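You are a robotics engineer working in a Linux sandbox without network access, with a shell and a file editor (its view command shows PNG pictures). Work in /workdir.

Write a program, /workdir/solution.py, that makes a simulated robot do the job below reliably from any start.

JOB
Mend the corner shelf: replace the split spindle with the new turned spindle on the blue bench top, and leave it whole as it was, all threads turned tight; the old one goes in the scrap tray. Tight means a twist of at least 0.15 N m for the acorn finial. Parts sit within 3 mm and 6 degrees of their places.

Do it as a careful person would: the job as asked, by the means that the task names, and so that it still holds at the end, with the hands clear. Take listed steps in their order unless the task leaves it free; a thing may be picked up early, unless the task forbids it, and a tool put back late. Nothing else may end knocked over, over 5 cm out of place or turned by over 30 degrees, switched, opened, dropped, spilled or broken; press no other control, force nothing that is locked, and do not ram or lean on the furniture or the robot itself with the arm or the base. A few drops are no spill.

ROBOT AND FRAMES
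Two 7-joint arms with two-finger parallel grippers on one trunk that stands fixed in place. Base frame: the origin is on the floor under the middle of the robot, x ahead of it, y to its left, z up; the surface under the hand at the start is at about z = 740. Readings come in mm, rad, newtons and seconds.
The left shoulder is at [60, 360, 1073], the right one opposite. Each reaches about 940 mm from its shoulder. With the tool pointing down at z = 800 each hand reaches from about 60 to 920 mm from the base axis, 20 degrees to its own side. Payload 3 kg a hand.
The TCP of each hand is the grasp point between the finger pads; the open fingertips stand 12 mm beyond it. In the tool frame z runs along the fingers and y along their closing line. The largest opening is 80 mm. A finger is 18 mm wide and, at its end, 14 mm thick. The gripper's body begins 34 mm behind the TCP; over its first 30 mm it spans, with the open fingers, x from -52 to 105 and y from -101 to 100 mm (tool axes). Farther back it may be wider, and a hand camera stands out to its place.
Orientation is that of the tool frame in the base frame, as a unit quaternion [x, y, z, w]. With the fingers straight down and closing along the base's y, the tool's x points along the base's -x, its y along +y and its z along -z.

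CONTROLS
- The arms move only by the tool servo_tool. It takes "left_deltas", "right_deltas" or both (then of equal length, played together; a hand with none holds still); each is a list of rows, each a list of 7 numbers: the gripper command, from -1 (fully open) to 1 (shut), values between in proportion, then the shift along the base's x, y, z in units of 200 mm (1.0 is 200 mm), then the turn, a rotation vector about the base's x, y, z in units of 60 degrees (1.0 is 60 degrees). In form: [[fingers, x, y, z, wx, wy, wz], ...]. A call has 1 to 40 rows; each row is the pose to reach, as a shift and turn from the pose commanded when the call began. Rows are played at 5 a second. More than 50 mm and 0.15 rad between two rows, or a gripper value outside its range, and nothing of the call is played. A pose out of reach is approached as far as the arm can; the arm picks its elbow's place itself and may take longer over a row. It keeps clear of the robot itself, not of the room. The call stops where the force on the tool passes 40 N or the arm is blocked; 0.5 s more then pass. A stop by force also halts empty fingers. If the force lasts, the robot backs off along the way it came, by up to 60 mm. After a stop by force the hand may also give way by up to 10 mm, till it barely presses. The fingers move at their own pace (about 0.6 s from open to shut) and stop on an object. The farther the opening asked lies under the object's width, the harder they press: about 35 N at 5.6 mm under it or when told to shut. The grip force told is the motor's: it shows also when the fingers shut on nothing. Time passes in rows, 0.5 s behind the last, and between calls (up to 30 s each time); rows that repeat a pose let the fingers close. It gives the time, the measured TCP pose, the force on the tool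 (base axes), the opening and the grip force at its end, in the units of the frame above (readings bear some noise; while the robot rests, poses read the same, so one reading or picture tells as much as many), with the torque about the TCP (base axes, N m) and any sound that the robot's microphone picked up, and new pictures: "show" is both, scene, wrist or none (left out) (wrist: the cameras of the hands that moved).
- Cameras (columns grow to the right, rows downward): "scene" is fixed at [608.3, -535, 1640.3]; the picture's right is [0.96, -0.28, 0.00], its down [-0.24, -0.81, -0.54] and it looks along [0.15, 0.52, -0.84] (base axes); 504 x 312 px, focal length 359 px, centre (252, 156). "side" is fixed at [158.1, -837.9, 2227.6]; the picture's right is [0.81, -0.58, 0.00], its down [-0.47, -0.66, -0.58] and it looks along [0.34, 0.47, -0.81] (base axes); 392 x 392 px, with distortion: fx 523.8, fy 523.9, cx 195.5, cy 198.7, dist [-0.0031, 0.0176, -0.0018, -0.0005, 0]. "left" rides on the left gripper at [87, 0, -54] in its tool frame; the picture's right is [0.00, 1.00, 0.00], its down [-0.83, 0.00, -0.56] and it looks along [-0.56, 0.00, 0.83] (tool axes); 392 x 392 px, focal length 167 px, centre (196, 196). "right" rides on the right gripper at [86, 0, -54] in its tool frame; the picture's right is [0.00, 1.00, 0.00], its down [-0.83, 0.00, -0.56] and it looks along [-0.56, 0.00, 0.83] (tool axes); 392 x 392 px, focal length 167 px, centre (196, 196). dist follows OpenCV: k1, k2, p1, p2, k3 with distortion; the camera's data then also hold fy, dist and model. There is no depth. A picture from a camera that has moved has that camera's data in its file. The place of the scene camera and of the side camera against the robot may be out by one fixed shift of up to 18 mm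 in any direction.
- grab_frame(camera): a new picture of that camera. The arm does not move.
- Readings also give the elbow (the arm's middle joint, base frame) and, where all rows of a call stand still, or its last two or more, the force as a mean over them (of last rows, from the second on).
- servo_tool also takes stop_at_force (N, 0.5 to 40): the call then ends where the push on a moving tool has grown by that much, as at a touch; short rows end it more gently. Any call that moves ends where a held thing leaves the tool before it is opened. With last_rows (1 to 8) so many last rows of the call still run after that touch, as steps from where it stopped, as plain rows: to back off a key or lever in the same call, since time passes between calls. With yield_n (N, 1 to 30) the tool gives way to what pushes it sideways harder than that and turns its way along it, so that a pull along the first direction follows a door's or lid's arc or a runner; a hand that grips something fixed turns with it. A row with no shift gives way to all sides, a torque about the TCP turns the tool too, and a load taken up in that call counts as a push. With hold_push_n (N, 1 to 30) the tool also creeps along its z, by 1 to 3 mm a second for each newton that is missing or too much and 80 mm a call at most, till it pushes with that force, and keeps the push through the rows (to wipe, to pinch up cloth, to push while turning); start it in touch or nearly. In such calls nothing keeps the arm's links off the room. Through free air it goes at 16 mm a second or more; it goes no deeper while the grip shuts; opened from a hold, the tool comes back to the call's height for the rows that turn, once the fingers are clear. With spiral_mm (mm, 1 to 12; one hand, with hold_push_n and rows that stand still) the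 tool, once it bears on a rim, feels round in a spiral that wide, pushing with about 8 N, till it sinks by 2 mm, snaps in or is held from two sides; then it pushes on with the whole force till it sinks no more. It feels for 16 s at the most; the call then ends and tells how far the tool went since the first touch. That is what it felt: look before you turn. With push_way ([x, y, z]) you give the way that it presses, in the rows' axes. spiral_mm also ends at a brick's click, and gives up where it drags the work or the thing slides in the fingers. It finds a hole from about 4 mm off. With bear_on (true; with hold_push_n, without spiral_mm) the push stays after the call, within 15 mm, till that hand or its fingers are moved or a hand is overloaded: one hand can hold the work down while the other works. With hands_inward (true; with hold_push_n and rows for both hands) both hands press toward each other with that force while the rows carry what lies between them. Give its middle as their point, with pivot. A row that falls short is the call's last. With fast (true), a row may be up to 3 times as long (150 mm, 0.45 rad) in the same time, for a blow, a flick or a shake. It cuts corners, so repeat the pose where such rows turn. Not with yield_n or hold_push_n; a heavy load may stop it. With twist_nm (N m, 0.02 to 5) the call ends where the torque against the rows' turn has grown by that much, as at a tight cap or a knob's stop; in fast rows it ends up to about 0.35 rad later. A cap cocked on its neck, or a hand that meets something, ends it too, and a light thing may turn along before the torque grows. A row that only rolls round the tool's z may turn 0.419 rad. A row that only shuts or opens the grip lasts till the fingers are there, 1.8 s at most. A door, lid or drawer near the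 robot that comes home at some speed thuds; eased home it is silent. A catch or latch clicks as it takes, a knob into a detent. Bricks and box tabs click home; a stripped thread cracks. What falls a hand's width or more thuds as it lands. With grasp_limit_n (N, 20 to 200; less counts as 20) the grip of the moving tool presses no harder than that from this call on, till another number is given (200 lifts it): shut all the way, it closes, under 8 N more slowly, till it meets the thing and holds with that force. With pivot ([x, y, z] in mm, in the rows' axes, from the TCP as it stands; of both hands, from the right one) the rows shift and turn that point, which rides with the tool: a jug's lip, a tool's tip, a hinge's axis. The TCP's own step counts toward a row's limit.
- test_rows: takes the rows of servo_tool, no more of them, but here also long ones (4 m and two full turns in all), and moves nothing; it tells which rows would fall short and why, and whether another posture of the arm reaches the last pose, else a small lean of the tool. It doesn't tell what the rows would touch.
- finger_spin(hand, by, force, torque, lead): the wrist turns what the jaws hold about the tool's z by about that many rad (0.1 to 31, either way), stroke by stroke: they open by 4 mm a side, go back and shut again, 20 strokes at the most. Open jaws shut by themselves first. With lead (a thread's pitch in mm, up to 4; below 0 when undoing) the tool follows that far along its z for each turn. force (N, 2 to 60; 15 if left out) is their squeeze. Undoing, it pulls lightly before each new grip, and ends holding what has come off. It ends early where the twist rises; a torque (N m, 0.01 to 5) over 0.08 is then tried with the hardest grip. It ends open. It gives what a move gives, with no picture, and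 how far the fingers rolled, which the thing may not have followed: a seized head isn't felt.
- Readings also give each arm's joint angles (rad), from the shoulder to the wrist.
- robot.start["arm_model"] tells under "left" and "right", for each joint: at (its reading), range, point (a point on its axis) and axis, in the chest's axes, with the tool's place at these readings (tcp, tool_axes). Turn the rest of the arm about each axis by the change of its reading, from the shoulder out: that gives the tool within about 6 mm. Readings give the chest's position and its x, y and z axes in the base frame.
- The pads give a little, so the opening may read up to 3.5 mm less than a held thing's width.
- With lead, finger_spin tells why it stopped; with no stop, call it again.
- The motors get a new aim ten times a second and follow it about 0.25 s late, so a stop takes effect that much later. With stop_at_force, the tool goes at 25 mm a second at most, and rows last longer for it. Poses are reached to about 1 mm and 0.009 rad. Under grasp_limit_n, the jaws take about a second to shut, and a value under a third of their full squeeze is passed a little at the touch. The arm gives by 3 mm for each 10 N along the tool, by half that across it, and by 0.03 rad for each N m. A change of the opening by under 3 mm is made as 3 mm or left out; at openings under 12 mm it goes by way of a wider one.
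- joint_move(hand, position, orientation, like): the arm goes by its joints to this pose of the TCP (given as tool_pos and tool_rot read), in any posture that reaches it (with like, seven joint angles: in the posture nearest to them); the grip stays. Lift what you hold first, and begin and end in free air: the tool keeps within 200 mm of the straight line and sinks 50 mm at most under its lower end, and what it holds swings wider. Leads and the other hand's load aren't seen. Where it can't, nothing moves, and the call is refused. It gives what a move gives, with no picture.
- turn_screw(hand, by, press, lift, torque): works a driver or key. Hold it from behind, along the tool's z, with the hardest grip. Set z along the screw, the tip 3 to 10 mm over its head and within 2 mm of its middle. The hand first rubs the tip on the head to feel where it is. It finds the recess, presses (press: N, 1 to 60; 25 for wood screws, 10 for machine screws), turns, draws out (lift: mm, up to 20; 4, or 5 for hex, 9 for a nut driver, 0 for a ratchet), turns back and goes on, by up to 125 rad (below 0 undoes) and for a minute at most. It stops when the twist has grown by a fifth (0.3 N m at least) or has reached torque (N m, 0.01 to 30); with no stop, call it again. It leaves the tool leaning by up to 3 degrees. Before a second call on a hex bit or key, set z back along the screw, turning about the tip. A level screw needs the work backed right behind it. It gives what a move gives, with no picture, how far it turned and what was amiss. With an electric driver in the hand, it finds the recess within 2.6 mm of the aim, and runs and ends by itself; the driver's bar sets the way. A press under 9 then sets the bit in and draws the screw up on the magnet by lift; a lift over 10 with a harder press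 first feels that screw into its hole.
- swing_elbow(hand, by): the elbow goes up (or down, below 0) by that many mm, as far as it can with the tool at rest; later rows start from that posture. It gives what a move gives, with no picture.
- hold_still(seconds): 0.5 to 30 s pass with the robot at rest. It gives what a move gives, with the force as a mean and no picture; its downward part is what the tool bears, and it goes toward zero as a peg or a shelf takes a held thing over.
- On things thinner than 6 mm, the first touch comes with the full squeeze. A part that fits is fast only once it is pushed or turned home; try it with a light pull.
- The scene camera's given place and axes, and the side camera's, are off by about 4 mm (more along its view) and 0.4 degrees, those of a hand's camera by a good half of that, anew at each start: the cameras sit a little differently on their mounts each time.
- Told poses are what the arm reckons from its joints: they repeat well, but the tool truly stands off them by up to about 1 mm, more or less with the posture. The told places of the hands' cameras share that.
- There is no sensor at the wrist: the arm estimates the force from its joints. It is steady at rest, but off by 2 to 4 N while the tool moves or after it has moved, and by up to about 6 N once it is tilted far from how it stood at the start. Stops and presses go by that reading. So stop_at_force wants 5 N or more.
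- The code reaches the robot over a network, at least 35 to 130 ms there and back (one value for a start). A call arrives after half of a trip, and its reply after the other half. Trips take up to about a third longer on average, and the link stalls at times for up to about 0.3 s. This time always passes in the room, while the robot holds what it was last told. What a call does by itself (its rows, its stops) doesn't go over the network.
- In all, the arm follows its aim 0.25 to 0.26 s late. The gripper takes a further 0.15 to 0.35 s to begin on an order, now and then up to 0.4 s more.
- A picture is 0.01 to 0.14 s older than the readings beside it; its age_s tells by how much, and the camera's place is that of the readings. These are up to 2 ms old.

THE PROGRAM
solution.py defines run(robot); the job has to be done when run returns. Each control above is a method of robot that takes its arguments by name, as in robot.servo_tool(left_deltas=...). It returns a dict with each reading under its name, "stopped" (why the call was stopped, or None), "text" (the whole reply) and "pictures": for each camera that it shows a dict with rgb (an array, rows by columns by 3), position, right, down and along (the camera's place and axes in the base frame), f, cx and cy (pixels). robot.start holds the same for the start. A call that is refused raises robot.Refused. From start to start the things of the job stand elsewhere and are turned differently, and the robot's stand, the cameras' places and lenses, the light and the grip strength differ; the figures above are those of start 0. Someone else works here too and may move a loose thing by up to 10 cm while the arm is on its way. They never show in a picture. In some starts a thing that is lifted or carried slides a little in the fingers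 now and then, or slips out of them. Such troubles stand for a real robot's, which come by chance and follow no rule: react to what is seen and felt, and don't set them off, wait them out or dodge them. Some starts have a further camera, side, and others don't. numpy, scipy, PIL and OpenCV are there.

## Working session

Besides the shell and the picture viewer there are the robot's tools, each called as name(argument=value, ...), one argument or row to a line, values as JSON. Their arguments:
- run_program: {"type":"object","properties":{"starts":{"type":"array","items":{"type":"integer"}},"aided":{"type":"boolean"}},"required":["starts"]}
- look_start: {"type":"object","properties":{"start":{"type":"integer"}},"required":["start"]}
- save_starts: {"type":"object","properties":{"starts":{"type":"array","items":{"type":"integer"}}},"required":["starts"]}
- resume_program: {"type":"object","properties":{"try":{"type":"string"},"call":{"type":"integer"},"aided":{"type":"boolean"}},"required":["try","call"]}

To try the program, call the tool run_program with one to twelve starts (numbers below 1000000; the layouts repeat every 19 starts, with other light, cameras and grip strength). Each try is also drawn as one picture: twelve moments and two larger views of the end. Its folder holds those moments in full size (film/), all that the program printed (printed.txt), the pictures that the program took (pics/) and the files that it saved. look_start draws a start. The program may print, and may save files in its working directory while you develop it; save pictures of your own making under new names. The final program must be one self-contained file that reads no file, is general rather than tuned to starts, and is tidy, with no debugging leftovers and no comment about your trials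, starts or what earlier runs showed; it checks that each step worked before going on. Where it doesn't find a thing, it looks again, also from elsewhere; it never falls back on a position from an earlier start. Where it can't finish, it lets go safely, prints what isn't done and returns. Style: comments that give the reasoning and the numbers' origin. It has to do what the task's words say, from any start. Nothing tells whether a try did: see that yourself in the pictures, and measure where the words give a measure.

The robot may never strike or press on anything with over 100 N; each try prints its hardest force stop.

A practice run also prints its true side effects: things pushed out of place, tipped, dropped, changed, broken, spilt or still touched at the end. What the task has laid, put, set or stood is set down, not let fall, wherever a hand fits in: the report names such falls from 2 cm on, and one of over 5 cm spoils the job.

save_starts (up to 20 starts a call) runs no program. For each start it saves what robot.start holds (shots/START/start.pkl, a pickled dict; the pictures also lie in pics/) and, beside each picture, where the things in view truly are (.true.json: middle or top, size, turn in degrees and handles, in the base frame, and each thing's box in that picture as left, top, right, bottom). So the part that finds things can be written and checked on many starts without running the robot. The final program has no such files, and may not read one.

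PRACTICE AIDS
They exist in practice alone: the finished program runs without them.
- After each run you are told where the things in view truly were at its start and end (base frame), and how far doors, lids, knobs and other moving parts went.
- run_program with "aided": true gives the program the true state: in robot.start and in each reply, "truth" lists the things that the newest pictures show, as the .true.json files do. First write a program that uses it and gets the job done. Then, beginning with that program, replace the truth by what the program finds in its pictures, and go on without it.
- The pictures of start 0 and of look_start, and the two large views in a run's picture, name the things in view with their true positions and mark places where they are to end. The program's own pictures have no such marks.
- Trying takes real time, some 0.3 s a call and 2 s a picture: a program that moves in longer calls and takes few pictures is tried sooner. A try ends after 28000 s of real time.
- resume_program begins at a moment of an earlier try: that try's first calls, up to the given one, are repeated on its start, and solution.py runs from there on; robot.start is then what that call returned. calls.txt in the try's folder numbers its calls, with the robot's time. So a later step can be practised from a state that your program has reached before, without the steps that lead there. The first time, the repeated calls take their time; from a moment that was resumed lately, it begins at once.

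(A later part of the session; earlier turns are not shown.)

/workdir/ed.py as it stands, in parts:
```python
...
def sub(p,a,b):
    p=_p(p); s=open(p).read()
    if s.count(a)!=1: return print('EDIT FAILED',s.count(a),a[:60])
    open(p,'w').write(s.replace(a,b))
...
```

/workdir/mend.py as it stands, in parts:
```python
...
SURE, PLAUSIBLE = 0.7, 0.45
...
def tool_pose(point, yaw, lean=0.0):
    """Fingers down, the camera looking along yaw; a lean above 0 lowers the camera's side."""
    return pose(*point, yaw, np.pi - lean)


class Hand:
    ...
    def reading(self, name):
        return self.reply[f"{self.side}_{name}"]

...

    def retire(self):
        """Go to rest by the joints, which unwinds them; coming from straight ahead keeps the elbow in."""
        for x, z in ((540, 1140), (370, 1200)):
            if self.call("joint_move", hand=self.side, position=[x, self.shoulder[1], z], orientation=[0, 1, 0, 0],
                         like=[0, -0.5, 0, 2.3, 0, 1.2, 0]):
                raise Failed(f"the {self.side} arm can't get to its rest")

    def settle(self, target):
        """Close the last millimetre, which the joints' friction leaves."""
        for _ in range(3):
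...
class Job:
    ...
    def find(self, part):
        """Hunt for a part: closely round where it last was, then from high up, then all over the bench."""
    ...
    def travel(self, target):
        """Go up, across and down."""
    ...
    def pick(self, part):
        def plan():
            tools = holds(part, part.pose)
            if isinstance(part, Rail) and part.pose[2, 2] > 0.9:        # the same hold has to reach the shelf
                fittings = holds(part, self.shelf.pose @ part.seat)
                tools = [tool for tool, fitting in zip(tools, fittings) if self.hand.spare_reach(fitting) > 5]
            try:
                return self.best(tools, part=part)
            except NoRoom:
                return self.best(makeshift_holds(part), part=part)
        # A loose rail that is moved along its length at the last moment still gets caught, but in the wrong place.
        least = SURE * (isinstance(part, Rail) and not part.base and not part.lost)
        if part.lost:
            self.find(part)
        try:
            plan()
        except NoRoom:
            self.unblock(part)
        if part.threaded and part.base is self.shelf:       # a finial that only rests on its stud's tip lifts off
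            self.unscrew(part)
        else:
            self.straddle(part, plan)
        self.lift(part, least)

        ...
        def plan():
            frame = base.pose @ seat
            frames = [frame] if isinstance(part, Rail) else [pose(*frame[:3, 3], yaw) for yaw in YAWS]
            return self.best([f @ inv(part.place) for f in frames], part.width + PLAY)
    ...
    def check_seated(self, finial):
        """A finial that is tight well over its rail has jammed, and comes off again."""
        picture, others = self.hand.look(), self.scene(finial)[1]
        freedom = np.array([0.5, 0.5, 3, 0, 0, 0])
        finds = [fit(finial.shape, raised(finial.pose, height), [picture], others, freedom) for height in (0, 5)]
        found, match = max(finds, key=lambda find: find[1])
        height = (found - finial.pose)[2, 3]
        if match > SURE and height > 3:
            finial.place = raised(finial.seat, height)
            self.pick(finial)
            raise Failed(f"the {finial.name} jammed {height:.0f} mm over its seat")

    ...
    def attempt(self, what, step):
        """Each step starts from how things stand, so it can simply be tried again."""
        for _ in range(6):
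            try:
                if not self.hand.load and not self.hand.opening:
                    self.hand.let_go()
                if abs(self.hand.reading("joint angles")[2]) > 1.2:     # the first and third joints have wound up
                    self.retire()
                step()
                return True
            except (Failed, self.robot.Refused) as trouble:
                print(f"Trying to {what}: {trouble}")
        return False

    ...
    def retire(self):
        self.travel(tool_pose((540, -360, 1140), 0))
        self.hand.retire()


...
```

```bash
cd /workdir && python - <<'E'
from ed import *
sub('d','''        if match > SURE and height > 3:
''','''        if match > SURE and height > 4:         # one view tells height only roughly
''')
sub('d','''                if abs(self.hand.reading("joint angles")[2]) > 1.2:     # the first and third joints have wound up
                    self.retire()
                step()
''','''                self.unwind()
                step()
''')
sub('d','''    def retire(self):
        self.travel(tool_pose((540, -360, 1140), 0))
        self.hand.retire()
''','''    def retire(self):
        self.travel(tool_pose((540, -360, 1140), 0))
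        self.hand.retire()

    def unwind(self):
        """Much turning winds the first and third joints up against each other, which shortens the arm's reach."""
        if abs(self.hand.reading("joint angles")[2]) > 1.2:
            self.retire()
''')
sub('d','''        if part.lost:
            self.find(part)
        try:
            plan()
''','''        if part.lost:
            self.find(part)
            self.unwind()
        try:
            plan()
''')
E
./build.sh && cp mend.py solution.py && cp mend.py final_v7.py && python -c "import solution" && md5sum solution.py && awk 'length>120' solution.py | wc -l && cat src/a_models.py
```

```text
0537ae0a9cd844cf9862cf53d94fb6e1  solution.py
0
"""Mend the corner shelf: swap its split spindle for the new one.

The spindles are caught between the board and two rails, which three acorn
finials clamp on the posts' studs. So the finials and the rails come off and
wait on the bench, the spindles change places, and all goes back in reverse.
The right hand does all of it. Things are found by matching measured shapes to
its camera's pictures, afresh before every grasp and every fitting. A part that
slips out of the fingers is hunted for, stood up again and taken anew.

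Lengths are in mm and angles in rad. A pose is a 4 x 4 matrix.
"""
import itertools
from contextlib import suppress
from functools import partial

import cv2
import numpy as np
from numpy.linalg import inv
from scipy.ndimage import map_coordinates, maximum_filter1d
from scipy.optimize import least_squares
from scipy.spatial import cKDTree
from scipy.spatial.transform import Rotation

# ---------------------------------------------------------------- the things
# Sizes are measured on close-up pictures. The shelf's frame lies on the bench
# under the corner post, x along the lower rail and y along the upper one.
BENCH = 740.0
SPAN = 197.0                # from post to post
BOARD_TOP = 20.0
RAIL_SEAT = 80.0            # the posts' shoulders
RAIL_TOP = 98.0
STUD_TOP = 105.0
TENON = 8.0                 # length of a spindle's round end
POSTS = [(0.0, SPAN), (0.0, 0.0), (SPAN, 0.0)]
SOCKETS = [(SPAN * k / 4, 0.0) for k in (1, 2, 3)] + [(0.0, SPAN * k / 4) for k in (1, 2, 3)]

RING = 20                   # points round a circle
NO_POINTS = np.zeros((0, 3))

# What a surface looks like; NOTHING is the bench, OTHER any thing but the one looked for.
NOTHING, DARK, STEEL, WOOD, PALE, RED, OTHER, HIDDEN = range(8)


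class Failed(Exception):
    """A step did not work out."""


class NoRoom(Failed):
    """The hand can't get to where it is needed."""


def pose(x=0.0, y=0.0, z=0.0, yaw=0.0, pitch=0.0, roll=0.0):
    result = np.eye(4)
    result[:3, :3] = Rotation.from_euler("ZYX", [yaw, pitch, roll]).as_matrix()
    result[:3, 3] = x, y, z
    return result


def moved(frame, points):
    return np.asarray(points, float) @ frame[:3, :3].T + frame[:3, 3]


def raised(frame, height):
    return pose(z=height) @ frame


def gap(a, b):
    return np.linalg.norm(a[:3, 3] - b[:3, 3])


def twist(a, b):
    return Rotation.from_matrix(a[:3, :3] @ b[:3, :3].T).magnitude()


def yaw_of(frame):
    return np.arctan2(-frame[0, 1], frame[1, 1])


def heading(vector):
    return np.arctan2(vector[1], vector[0])


def unit(vectors):
    return vectors / (np.linalg.norm(vectors, axis=-1, keepdims=True) + 1e-9)


def wrapped(angle):
    return (angle + np.pi) % (2 * np.pi) - np.pi


def prism(look, corners, low, high):
    """A convex piece: its look, and points some 10 mm apart along its edges."""
    corners = np.array(corners, float)
    rim = np.vstack([np.linspace(a, b, int(np.linalg.norm(b - a) / 10) + 1, endpoint=False)
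                     for a, b in zip(corners, np.roll(corners, -1, axis=0))])
    return look, np.array([(x, y, z) for z in (low, high) for x, y in rim])


def box(look, x0, x1, half_width, low, high):
    return prism(look, [(x0, -half_width), (x1, -half_width), (x1, half_width), (x0, half_width)], low, high)


def turned(look, *sections):
    """The convex pieces of a lathe-turned thing; a section lists (height, radius)."""
    angles = np.linspace(0, 2 * np.pi, RING, endpoint=False)
    return [(look, np.array([(r * np.cos(a), r * np.sin(a), z) for z, r in section for a in angles]))
            for section in sections]


def placed(shape, frame):
    return [(look, moved(frame, points)) for look, points in shape]


def drilled(x0, x1, low, high, x):
    """A length of rail with a stud hole at x."""
    return [box(WOOD, x0, x1, 12, low, high)] + placed(HOLE, pose(x, 0, high)) + placed(HOLE, pose(x, 0, low, 0, np.pi))


FINIAL = turned(DARK, [(0, 10.2), (2.5, 10.2), (7.5, 7.7)], [(7.5, 7.7), (13.5, 12.6), (25, 12.6), (38, 1.7)])
SPINDLE = turned(WOOD, [(0, 2.5), (1.5, 4), (8, 4)], [(8, 7), (12, 7), (16, 5)],
                 [(16, 5), (30, 7.5), (46, 7.5), (60, 5)],
                 [(60, 5), (64, 7), (68, 7)], [(68, 4), (74.5, 4), (76, 2.5)])
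POST = (turned(WOOD, [(20, 11), (29, 11), (34, 8)], [(34, 8), (50, 11), (66, 8)], [(66, 8), (71, 11), (80, 11)])
        + turned(STEEL, [(RAIL_SEAT, 3), (89, 3)], [(89, 3), (RAIL_TOP, 3)], [(RAIL_TOP, 3), (STUD_TOP, 3)]))
ARC = [(240 * np.cos(a) - 18, 240 * np.sin(a) - 18) for a in np.linspace(0, np.pi / 2, 40)]
BOARD = [prism(WOOD, [(-18, -18)] + ARC, 0, BOARD_TOP)] + [p for xy in POSTS for p in placed(POST, pose(*xy))]
# What a finial and a spindle are aimed at, in the frames of their seats.
STUD = turned(STEEL, [(0, 3), (6, 3), (7, 2)])
SOCKET = turned(DARK, [(TENON, 4.2)])
# A rail's frame lies on its underside, midway between its stud holes, with the half lap at -x.
HOLE = turned(DARK, [(0, 3.6)])
MORTISES = [p for k in (-1, 0, 1) for p in placed(turned(DARK, [(0, 4.2)]), pose(SPAN * k / 4, pitch=np.pi))]
LOWER_RAIL = drilled(-86.5, 114.5, 0, 18, SPAN / 2) + drilled(-110.5, -86.5, 0, 9, -SPAN / 2) + MORTISES
UPPER_RAIL = drilled(-86.5, 114.5, 0, 18, SPAN / 2) + drilled(-110.5, -86.5, 9, 18, -SPAN / 2) + MORTISES
# The block that holds the new spindle, about that spindle.
BLOCK = [box(PALE, -35, 85, 25, 0, 19)]
BLOCK_HOLES = [pose(z=11), pose(50, z=11)]
# The tray's edges are rounded and shine, so its red ends about midway through its walls.
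TRAY_END = np.array([(68.3, -53.3), (73.3, -48.3), (73.3, 48.3), (68.3, 53.3)])
TRAY = [prism(RED, [*TRAY_END, *-TRAY_END], 0, 35)]
# Points that fill the faces between whose edges a finger would seem to fit.
BOARD_FACE = [(x - 18, y - 18, BOARD_TOP) for x in range(0, 240, 12) for y in range(0, 240, 12) if np.hypot(x, y) < 240]
BLOCK_FACE = [(x, y, 19) for x in range(-23, 85, 12) for y in (-12, 0, 12)]
RAIL_FACE = [(x, 0, z) for x in range(-84, 114, 12) for z in (0, 18)]


class Thing:
    """Something on the bench, or else on a base: another thing or the hand. Its place is told from there."""

    def __init__(self, name, shape, face=NO_POINTS, base=None, place=None):
        self.name, self.shape, self.face, self.base, self.place, self.lost = name, shape, face, base, place, False

    @property
    def pose(self):
        return self.base.pose @ self.place if self.base else self.place

    @property
    def root(self):
        return self.base if isinstance(self.base, Thing) else self


class Part(Thing):
    """A thing that gets carried.

    The fingers take it hold mm over its foot, where it is width mm thick. Its spine is a frame
    in its middle with x along it, from foot to head; lying, it is taken neck mm along that. Its core
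    is a rounded box that outlines it roughly: half the length, width and height, and the rounding.
    """

    def __init__(self, name, shape, shelf, seat, face=NO_POINTS):
        super().__init__(name, shape, face, shelf, seat)
        self.seat, self.fitted, self.threaded = seat, True, isinstance(self, Finial)

    def lose(self, how):
        self.base, self.place, self.lost, self.fitted = None, self.pose, True, False
        return Failed(f"the {self.name} {how}")


class Finial(Part):
    hold, width, spine, neck, core = 19.5, 25, pose(z=19, pitch=-np.pi / 2), 0, (6.5, 0, 0, 12)


class Spindle(Part):
    hold, width, spine, neck, core = 56, 15, pose(z=38, pitch=-np.pi / 2), 10, (26, 0, 0, 7)


class Rail(Part):
    hold, width, spine, neck, core = 16, 24, pose(2, 0, 9, np.pi), 77, (112, 12, 9, 0)


def located(things):
    return [thing for thing in things if thing.root.place is not None and not thing.lost]


def pieces_of(things):
    return [piece for thing in located(things) for piece in placed(thing.shape, thing.pose)]


def points_of(pieces):
    return np.vstack([NO_POINTS] + [points for _, points in pieces])


def bulk(things):
    """The points that the hand has to keep off."""
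    return np.vstack([points_of(pieces_of(things))] + [moved(thing.pose, thing.face) for thing in located(things)])


def middle(pieces):
    points = points_of(pieces)
    return (points.min(0) + points.max(0))[:2] / 2
```

```bash
cd /workdir && cat src/b_vision.py
```

```text
# -------------------------------------------------------------------- seeing
def ramp(value, low, high):
    return np.clip((value - low) / (high - low), 0, 1)


def spaced(corners, gap):
    """Points gap apart round a polygon, and the side that each lies on."""
    loop = np.vstack([corners, corners[:1]])
    along = np.r_[0, np.cumsum(np.linalg.norm(np.diff(loop, axis=0), axis=1))]
    marks = np.arange(gap / 2, along[-1], gap)
    return np.column_stack([np.interp(marks, along, c) for c in loop.T]), np.searchsorted(along, marks) - 1


class Picture:
    """A hand camera's picture, with its geometry and its colours sorted."""

    def __init__(self, shot, tool, opening, mount):
        self.rgb = shot["rgb"].astype(np.float32)
        self.position = np.array(shot["position"], float)
        self.axes = np.array([shot["right"], shot["down"], shot["along"]], float)
        self.focal, self.centre = shot["f"], np.array([shot["cx"], shot["cy"]]) - 0.5
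        self.tool, self.mount = tool, mount
        # Colour ratios don't change with shadows; the constant tames the grain in the dark.
        red, green, blue = cv2.GaussianBlur(self.rgb, (0, 0), 0.6).transpose(2, 0, 1)
        self.warmth = (red - blue) / (red + blue + 12)
        self.redness = (red - green) / (red + green + 12)
        self.light = np.log(red + green + blue + 30)
        # The bench is blue to grey (warmth under 0.05), wood 0.15 to 0.5. The tray's redness is over 0.26,
        # and its green is as low as its blue, while wood's green lies about midway to its red.
        cool = 1 - ramp(self.warmth, 0.05, 0.12)
        self.red = ramp(self.redness, 0.22, 0.3) * ramp((red - green) / np.maximum(red - blue, 5), 0.7, 0.8)
        self.wood = (1 - cool) * (1 - self.red)
        fingers = [[(x, side * (opening / 2 + y), z) for x in (-10, 10)
                    for y, z in ((2, 12), (15, 12), (30, -36), (2, -45), (30, -45))] for side in (-1, 1)]
        palm = [(x, y, z) for x, z in ((25, -34), (25, -52)) for y in (-100, 100)]
        body = [(HIDDEN, np.array(points)) for points in fingers + [palm]]
        self.hidden = cv2.dilate(self.draw(placed(body, tool)), np.ones((11, 11), np.uint8)) > 0
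        # Paper is at least half as bright again as the bench, or as bright as the camera can show.
        usual = np.median(self.light[~self.hidden & (cool >= cool[~self.hidden].max() / 2)])
        self.paper = cool * np.maximum(ramp(self.light - usual, 0.36, 0.46), ramp(green, 240, 250))
        self.bench = cool - self.paper

    def seen_from(self, points, mount=None):
        """Points in the camera's axes; mount is the camera's small shift and turn off its told place."""
        mount = self.mount if mount is None else mount
        local = (points - self.position) @ self.axes.T
        return local + mount[:3] + np.cross(mount[3:], local)

    def project(self, points, mount=None):
        local = self.seen_from(points, mount)
        return self.centre + self.focal * local[..., :2] / np.maximum(local[..., 2:], 1.0)

    def outlines(self, pieces):
        """Each piece's look and outline, back to front: the camera is above, so higher pieces hide lower ones."""
        def order(piece):
            look, points = piece
            return round(points[:, 2].min()), look, -np.linalg.norm(points.mean(0) - self.position)
        for look, points in sorted(pieces, key=order):
            if len(points) == RING and np.linalg.det(points[:3] - self.position) > 0:
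                continue                # a hole in a face that is turned away
            points = points[self.seen_from(points)[:, 2] > 12]
            if len(points) > 2:
                yield look, points[cv2.convexHull(self.project(points).astype(np.float32), returnPoints=False)[:, 0]]

    def draw(self, pieces):
        """What each pixel should look like."""
        looks = np.zeros(self.rgb.shape[:2], np.uint8)
        for look, outline in self.outlines(pieces):
            cv2.fillConvexPoly(looks, np.round(self.project(outline) * 16).astype(np.int32), look, shift=4)
        return looks

    @staticmethod
    def read(image, pixels, order=1, outside=0):
        return map_coordinates(image, [pixels[..., 1], pixels[..., 0]], order=order, cval=outside)

    def pick(self, image, local):
        """A quicker read, at points in the camera's axes."""
        pixels = (self.centre + 0.5 + self.focal * local[..., :2] / np.maximum(local[..., 2:], 1.0)).astype(int)
        return image[pixels[..., 1].clip(0, image.shape[0] - 1), pixels[..., 0].clip(0, image.shape[1] - 1)]

    def strange_edges(self, known):
        """The edges that known pieces don't explain: at most 1 long, at twice the angle of their normals."""
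        slopes = [cv2.Sobel(image, -1, 1, 0) / 4 + 1j * cv2.Sobel(image, -1, 0, 1) / 4
                  for image in (self.warmth, self.redness, 0.3 * self.light)]
        edges = sum(slope ** 2 for slope in slopes)
        edges /= np.abs(edges) + 0.07 ** 2
        explained = np.pad(self.hidden[2:-2, 2:-2], 2, constant_values=True).astype(np.uint8)
        for _, outline in self.outlines(known):
            cv2.polylines(explained, [np.round(self.project(outline) * 16).astype(np.int32)], True, 1, 4, shift=4)
        # Only the board has room for a fallen part on it.
        explained |= self.draw([piece for piece in known if len(piece[1]) != len(BOARD[0][1])])
        return np.dstack([edges.real, edges.imag]).astype(np.float32) * (explained == 0)[..., None]

    def from_above(self, image, xs, ys, z, unseen=0.0):
        """An image spread on the level z, indexed by x and y."""
        grid = np.stack(np.meshgrid(xs, ys, [z], indexing="ij"), axis=-1)[:, :, 0]
        return self.read(np.where(self.hidden, np.float32(unseen), image), self.project(grid), outside=unseen)

    def edges(self, pieces, others, reach):
        """Look for the pieces' outlines within reach pixels of where they are expected.

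        Gives outline points, their outward normals in the picture, the pixels where
        the edge was found, and whether it was distinct there.
        """
        looks = self.draw(pieces + [(max(look, OTHER), points) for look, points in others])
        looks[self.hidden] = HIDDEN
        points, normals, kinds = [NO_POINTS], [np.zeros((0, 2))], []
        for look, outline in self.outlines(pieces):
            marks, sides = spaced(outline, np.clip(np.ptp(outline, axis=0).max() / 20, 0.4, 2.5))
            side = (self.project(np.roll(outline, -1, axis=0)) - self.project(outline))[sides]
            points.append(marks)
            normals.append(side[:, ::-1] * [1, -1] / (np.linalg.norm(side, axis=1, keepdims=True) + 1e-9))
            kinds += [look] * len(marks)
        points, normals, kinds = np.vstack(points), np.vstack(normals), np.array(kinds)
        pixels = self.project(points)
        deep, inner, outer, beyond, far = (self.read(looks, pixels + step * normals, 0, HIDDEN)
                                           for step in (-3, -1, 1.5, 3.5, reach))
        usable = ((inner == kinds) & (outer != kinds) & (outer == beyond) & (deep != HIDDEN) & (far != HIDDEN)
                  & (kinds != STEEL) & (np.isin(outer, (NOTHING, PALE, OTHER)) | (outer == WOOD) & (kinds == DARK)))
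        points, normals, kinds, pixels, outer = (a[usable] for a in (points, normals, kinds, pixels, outer))

        # Across an edge, the measure that tells the two sides apart falls by 0.1 or more within 2 pixels.
        steps = np.arange(-reach - 1, reach + 1.01, 0.25)
        lines = pixels[:, None] + steps[:, None] * normals[:, None]
        profiles = np.array([self.read(image, lines) for image in (self.warmth, self.redness, self.light)])
        (warmer, redder, lighter), steps = profiles[..., :-8] - profiles[..., 8:], steps[4:-4]
        # Against another thing, either side may be the lighter or the warmer one.
        fall = np.select([test[:, None] for test in (outer != NOTHING, kinds == DARK, kinds == RED)],
                         [np.sqrt(warmer ** 2 + redder ** 2 + (0.3 * lighter) ** 2), np.hypot(warmer, 0.15 * lighter),
                          redder], warmer)
        peaks = np.where(fall == maximum_filter1d(fall, 9), np.minimum(fall, 0.25), 0)
        best = np.argmax(peaks * (1 - 0.5 * (steps / reach) ** 2), axis=1)
        distinct = (fall[np.arange(len(best)), best] > 0.07) & (np.abs(steps[best]) < reach)
        found = pixels + steps[best][:, None] * normals

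        # Ratios favour the brighter side, so the edge is then set where the two sides' light mixes
        # half and half. The usual gamma of 2.2 turns a pixel's value into light.
        lines = found[:, None] + np.linspace(-2.4, 2.4, 17)[:, None] * normals[:, None]
        colours = np.stack([self.read(self.rgb[..., c], lines) for c in range(3)], axis=-1) ** 2.2
        contrast = colours[:, :3].mean(1) - colours[:, -3:].mean(1)
        share = np.einsum("nsc,nc->ns", colours - colours[:, -3:].mean(1, keepdims=True), contrast)
        share = np.clip(share / ((contrast ** 2).sum(1, keepdims=True) + 1e-6), 0, 1)
        found += np.clip(4.8 * (share.mean(1) - 0.5), -1.4, 1.4)[:, None] * normals
        return points, normals, found, distinct


def nudge(change):
    result = np.eye(4)
    result[:3, :3] = Rotation.from_rotvec(change[3:]).as_matrix()
    result[:3, 3] = change[:3]
    return result


# How far a fit may expect to shift and turn something, along and about x, y and z.
ON_BENCH = np.array([8, 8, 0, 0, 0, 0.1])
ANYHOW = np.array([4, 4, 4, 0.15, 0.15, 0.15])
MOUNT_ERROR = np.array([2.5, 2.5, 3.5, 0.005, 0.005, 0.005])    # from the robot's data sheet
# Shadows and glare hide up to a quarter of a true outline; stray edges match up to a third of a false one.
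SURE, PLAUSIBLE = 0.7, 0.45


def fit(shape, start, pictures, others=(), freedom=ON_BENCH, axes=None, calibrate=False, reaches=(8, 5, 3, 2.5)):
    """Move a shape till its outlines lie on the pictures' edges.

    Gives its pose and the share of its outline that then matches. With calibrate, the
    camera's place on the hand is corrected as well: roughly by one view, finely by views from all round.
    """
    frame = np.eye(4) if axes is None else axes.copy()
    if axes is None:
        frame[:3, 3] = start[:3, 3]
    rest = inv(frame) @ start
    values, match = np.zeros(12 if calibrate else 6), 0.0

    def where(v):
        return frame @ nudge(v[:6] * freedom) @ rest

    def misses(v, sightings):
        now, mount = where(v), v[6:] * MOUNT_ERROR if calibrate else None
        return np.concatenate([((picture.project(moved(now, points), mount) - found) * normals).sum(1)
                               for picture, points, normals, found in sightings])

    for reach in reaches:
        now, sightings, expected = where(values), [], 0
        for picture in pictures:
            points, normals, found, distinct = picture.edges(placed(shape, now), list(others), reach)
            sightings.append((picture, moved(inv(now), points[distinct]), normals[distinct], found[distinct]))
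            expected += len(points)
        if expected < 12:
            return start, 0.0
        values = least_squares(lambda v: np.r_[misses(v, sightings), np.repeat(v, 25) / 5], values,
                               loss="cauchy", f_scale=reach / 5, max_nfev=15).x
        if calibrate:
            pictures[0].mount[:] = values[6:] * MOUNT_ERROR
        match = np.sum(np.abs(misses(values, sightings)) < 1.2) / expected
    return where(values), match


def pinpoint(piece, picture):
    """The level shift that sets a stud on a grey spot in the wood, or a socket on a dark one; none if no spot shows.

    The shelf's outline alone can be 4 mm out, where a side in deep shadow is lost against the bench.
    """
    for look, outline in picture.outlines([piece]):
        image = picture.warmth if look == STEEL else 0.3 * picture.light
        shifts = np.mgrid[-7:7:0.2, -7:7:0.2, 0:1].reshape(3, -1).T
        rim = spaced(outline, 1)[0]
        core, inner, outer = (picture.read(image, picture.project(rim + grown * (rim - rim.mean(0)) + shifts[:, None]))
                              for grown in (-0.7, -0.25, 0.35))
        best = np.argmax((2 * outer - inner - core).mean(1))
        if np.percentile(outer[best], 25) - core[best].mean() > 0.06:
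            return pose(*shifts[best])
    return pose()


def search(shape, picture, centre, others, radius=330, step=4.0):
    """Find a shape on the bench within radius of centre. Gives what fit gives.

    The likely places are those where its colour fills it and bare bench surrounds it;
    the outline decides between them.
    """
    chance = np.random.default_rng(0)
    sizes = np.array([np.linalg.norm(np.ptp(points, axis=0)) ** 1.5 for _, points in shape])
    inside = np.array([points.mean(0) + np.sqrt(chance.uniform(0.1, 0.9)) * (chance.choice(points) - points.mean(0))
                       for _, points in (shape[k] for k in chance.choice(len(shape), 240, p=sizes / sizes.sum()))])
    corners = points_of(shape)
    plan = np.vstack([corners[:, :2] + 8 * np.array([np.cos(a), np.sin(a)]) for a in np.arange(8) * np.pi / 4])
    loop = cv2.convexHull(plan.astype(np.float32))[:, 0]
    around = np.pad(spaced(loop, cv2.arcLength(loop, True) / 50)[0], ((0, 0), (0, 1)))

    pad = int(np.linalg.norm(plan, axis=1).max() / step) + 2
    count = 2 * int(radius / step) + 1
    xs, ys = (c + step * (np.arange(count + 2 * pad) - count // 2 - pad) for c in centre[:2])
    taken = cv2.dilate(picture.draw(others), np.ones((3, 3), np.uint8)) > 0
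    own = {RED: picture.red, PALE: picture.wood + picture.paper}.get(shape[0][0], picture.wood)
    own = np.where(taken, np.float32(0.3), own)
    levels = np.round(inside[:, 2] / 5).astype(int)
    layers = {k: picture.from_above(own, xs, ys, BENCH + 5 * k, 0.5) for k in set(levels)}
    # The bench shows beside a thing's foot on its near side, and beside its top on the far side.
    bench = np.where(taken, np.float32(0.7), picture.bench + picture.paper / 2)
    heights = BENCH + np.linspace(0, corners[:, 2].max(), 4)
    bare = np.max([picture.from_above(bench, xs, ys, z, 0.6) for z in heights], axis=0)
    tests = [(inside, [layers[k] for k in levels]), (around, [bare] * len(around))]
    finds = []
    for yaw in np.radians(np.arange(0, 360, 5)):
        score = 1.0
        for points, layers in tests:
            cells = np.round(moved(pose(yaw=yaw), points)[:, :2] / step).astype(int) + pad
            score = score * sum(layer[i:i + count, j:j + count] for layer, (i, j) in zip(layers, cells)) / len(cells)
        i, j = np.unravel_index(score.argmax(), score.shape)
        finds.append((score[i, j], pose(xs[i + pad], ys[j + pad], BENCH, yaw)))
    tried = []
    for score, start in sorted(finds, key=lambda find: -find[0]):
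        if score > 0.4 and len(tried) < 6 and all(twist(start, other) > 0.3 for other, _, _, _ in tried):
            tried.append((start, score, *fit(shape, start, [picture], others, reaches=(8, 8, 5, 3, 2.5))))
    return max(tried, key=lambda t: t[1] * t[3])[2:] if tried else (None, 0.0)


def rough_scorer(core, pictures, others, ground):
    """A function that rates many spines at once (rows of x, y, z, yaw, pitch, roll).

    A core scores where it is wood-coloured and its outline runs along edges that no known thing explains.
    """
    length, width, height, rounding = core
    count = 3 + int(length / 12)
    angles = np.radians(np.r_[[0] * count, [180] * count, 45, 90, 135, 225, 270, 315])[:, None, None]
    stations = length * np.r_[np.tile(np.linspace(-0.95, 0.95, count), 2), 1, 1, 1, -1, -1, -1][:, None, None]
    maps = [picture.strange_edges(others) for picture in pictures]

    def rate(spines, blur):
        turns, total = Rotation.from_euler("ZYX", spines[:, 3:]).as_matrix(), 0
        for picture, edges in zip(pictures, maps):
            along, side, up = np.einsum("ij,njk->kni", picture.axes, turns)
            centres = picture.seen_from(spines[:, :3])
            across = unit(np.cross(along, centres))
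            normals = np.cos(angles) * across + np.sin(angles) * np.cross(unit(centres), across)
            out = rounding + width * np.abs((normals * side).sum(2)) + height * np.abs((normals * up).sum(2))
            axis = centres + stations * along
            found = picture.pick(cv2.GaussianBlur(edges, (0, 0), blur), axis + out[..., None] * normals)
            x, y, _ = normals.transpose(2, 0, 1)
            agreement = (found[..., 0] * (x * x - y * y) + found[..., 1] * 2 * x * y) / (x * x + y * y)
            total = total + (agreement * picture.pick(picture.wood, axis)).mean(0)
        ends = spines[:, :3] + np.array([-length, 0, length])[:, None, None] * turns[:, :, 0]
        return total * (ends[..., 2] - rounding - height > ground(ends) - 4).all(0)
    return rate


def hunt(part, pictures, centre, radius, others, ground, likely):
    """Find a part within radius of centre, at a likely pose or lying anyhow. Gives what fit gives."""
    chance, count = np.random.default_rng(0), 200000
    length, width, height, rounding = part.core
    pitch = np.choose(chance.choice(3, count, p=(0.6, 0.15, 0.25)), (0, -np.pi / 2, chance.normal(0, 0.2, count)))
    roll = chance.choice((0, np.pi / 2), count)
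    spots = centre + chance.uniform(-radius, radius, (count, 2))
    floor = np.maximum(ground(spots), BENCH + chance.uniform(-STUD_TOP, STUD_TOP, count))
    z = floor + rounding + length * np.abs(np.sin(pitch)) + np.cos(pitch) * np.where(roll, width, height)
    spines = np.column_stack([spots, z, chance.uniform(0, np.pi, count), pitch, roll])
    rate = rough_scorer(part.core, pictures, others, ground)
    scores = np.concatenate([rate(batch, 2) for batch in np.split(spines, 40)])
    # The best guesses climb by random steps, on ever sharper edges.
    for keep, blur in ((2000, 2), (800, 1), (300, 0.5)):
        spines = spines[np.argsort(-scores)]
        _, firsts = np.unique(np.round(spines[:, :3] / (4 + length / 8)), axis=0, return_index=True)
        spines = spines[np.sort(firsts)[:keep]]
        keep = len(spines)
        scores = rate(spines, blur)
        for _ in range(60):
            steps = chance.normal(size=(keep, 6)) * chance.uniform(0.2, 1, (keep, 1)) * blur
            nearby = spines + steps * [2, 2, 2, 2 / length, 2 / length, 0.1]
            lengthwise = Rotation.from_euler("ZYX", spines[:, 3:]).apply([length / 10, 0, 0])
            nearby[:, :3] += lengthwise * chance.normal(size=(keep, 1))
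            better = rate(nearby, blur)
            spines[better > scores] = nearby[better > scores]
            scores = np.maximum(scores, better)
    guesses = []
    for spine in (pose(*spines[k]) for k in np.argsort(-scores) if scores[k] > 0.6 * scores.max()):
        if len(guesses) < 4 and sum(gap(spine, other) < 8 + length for other in guesses) < 2:
            guesses.append(spine)
    # The core looks the same from either end and either way up; the true outline doesn't.
    starts = [guess @ pose(yaw=yaw, roll=roll) @ inv(part.spine)
              for guess in guesses for yaw in (0, np.pi) for roll in ((0, np.pi) if width else (0,))]
    starts = [start for start in starts if isinstance(part, Rail) or start[2, 2] > -0.9]    # none stands on its head
    # Farther off, so little of an outline may show that it matches by chance.
    starts += [start for start in likely if np.linalg.norm((start @ part.spine)[:2, 3] - centre) < radius]
    finds = [(None, 0.0)]
    for start in starts:
        place, match = fit(part.shape, start, pictures, others, ANYHOW, start @ part.spine, reaches=(4, 3, 3, 2.5))
        points = points_of(placed(part.shape, place))
        sunk = TENON * (isinstance(part, Spindle) and place[2, 2] > 0.99)       # it may stand in a socket
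        finds.append((place, match * (points[:, 2] > ground(points) - 4 - sunk).all()))
    return max(finds, key=lambda find: find[1])


def filled(pieces, pictures, others):
    """The share of wood in the pixels where the pieces, and nothing else, should hide the bench."""
    kernel, shares = np.ones((3, 3), np.uint8), [0]
    for picture in pictures:
        alone = (cv2.erode(picture.draw(pieces), kernel) > 0) & (cv2.dilate(picture.draw(others), kernel) == 0)
        shares.extend(picture.wood[alone & ~picture.hidden])
    return np.mean(shares)


def blemish(picture, spindle, others):
    """How much colour a spindle's belly loses along a line with sound wood on both sides; 0 if it isn't in view.

    A split is pale and black, and gives over 0.1. Grain and shadows give under 0.05.
    """
    towards = picture.position - spindle[:3, 3]
    angles = heading(towards) + np.linspace(-1, 1, 17)
    points = spindle[:3, 3] + [[(7 * np.cos(a), 7 * np.sin(a), z) for a in angles] for z in range(24, 53, 2)]
    pixels = picture.project(points)
    covered = picture.read((picture.hidden | (picture.draw(others) > 0)).astype(np.uint8), pixels, 0, 1).any(1)
    if covered.mean() > 0.4 or np.hypot(*towards[:2]) < 0.5 * towards[2]:
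        return 0.0
    warmth = picture.read(picture.warmth, pixels[~covered])
    left, right = (np.maximum.accumulate(warmth[:, ::way], axis=1)[:, ::way] for way in (1, -1))
    return (np.minimum(left, right) - warmth).max(1).mean()
```

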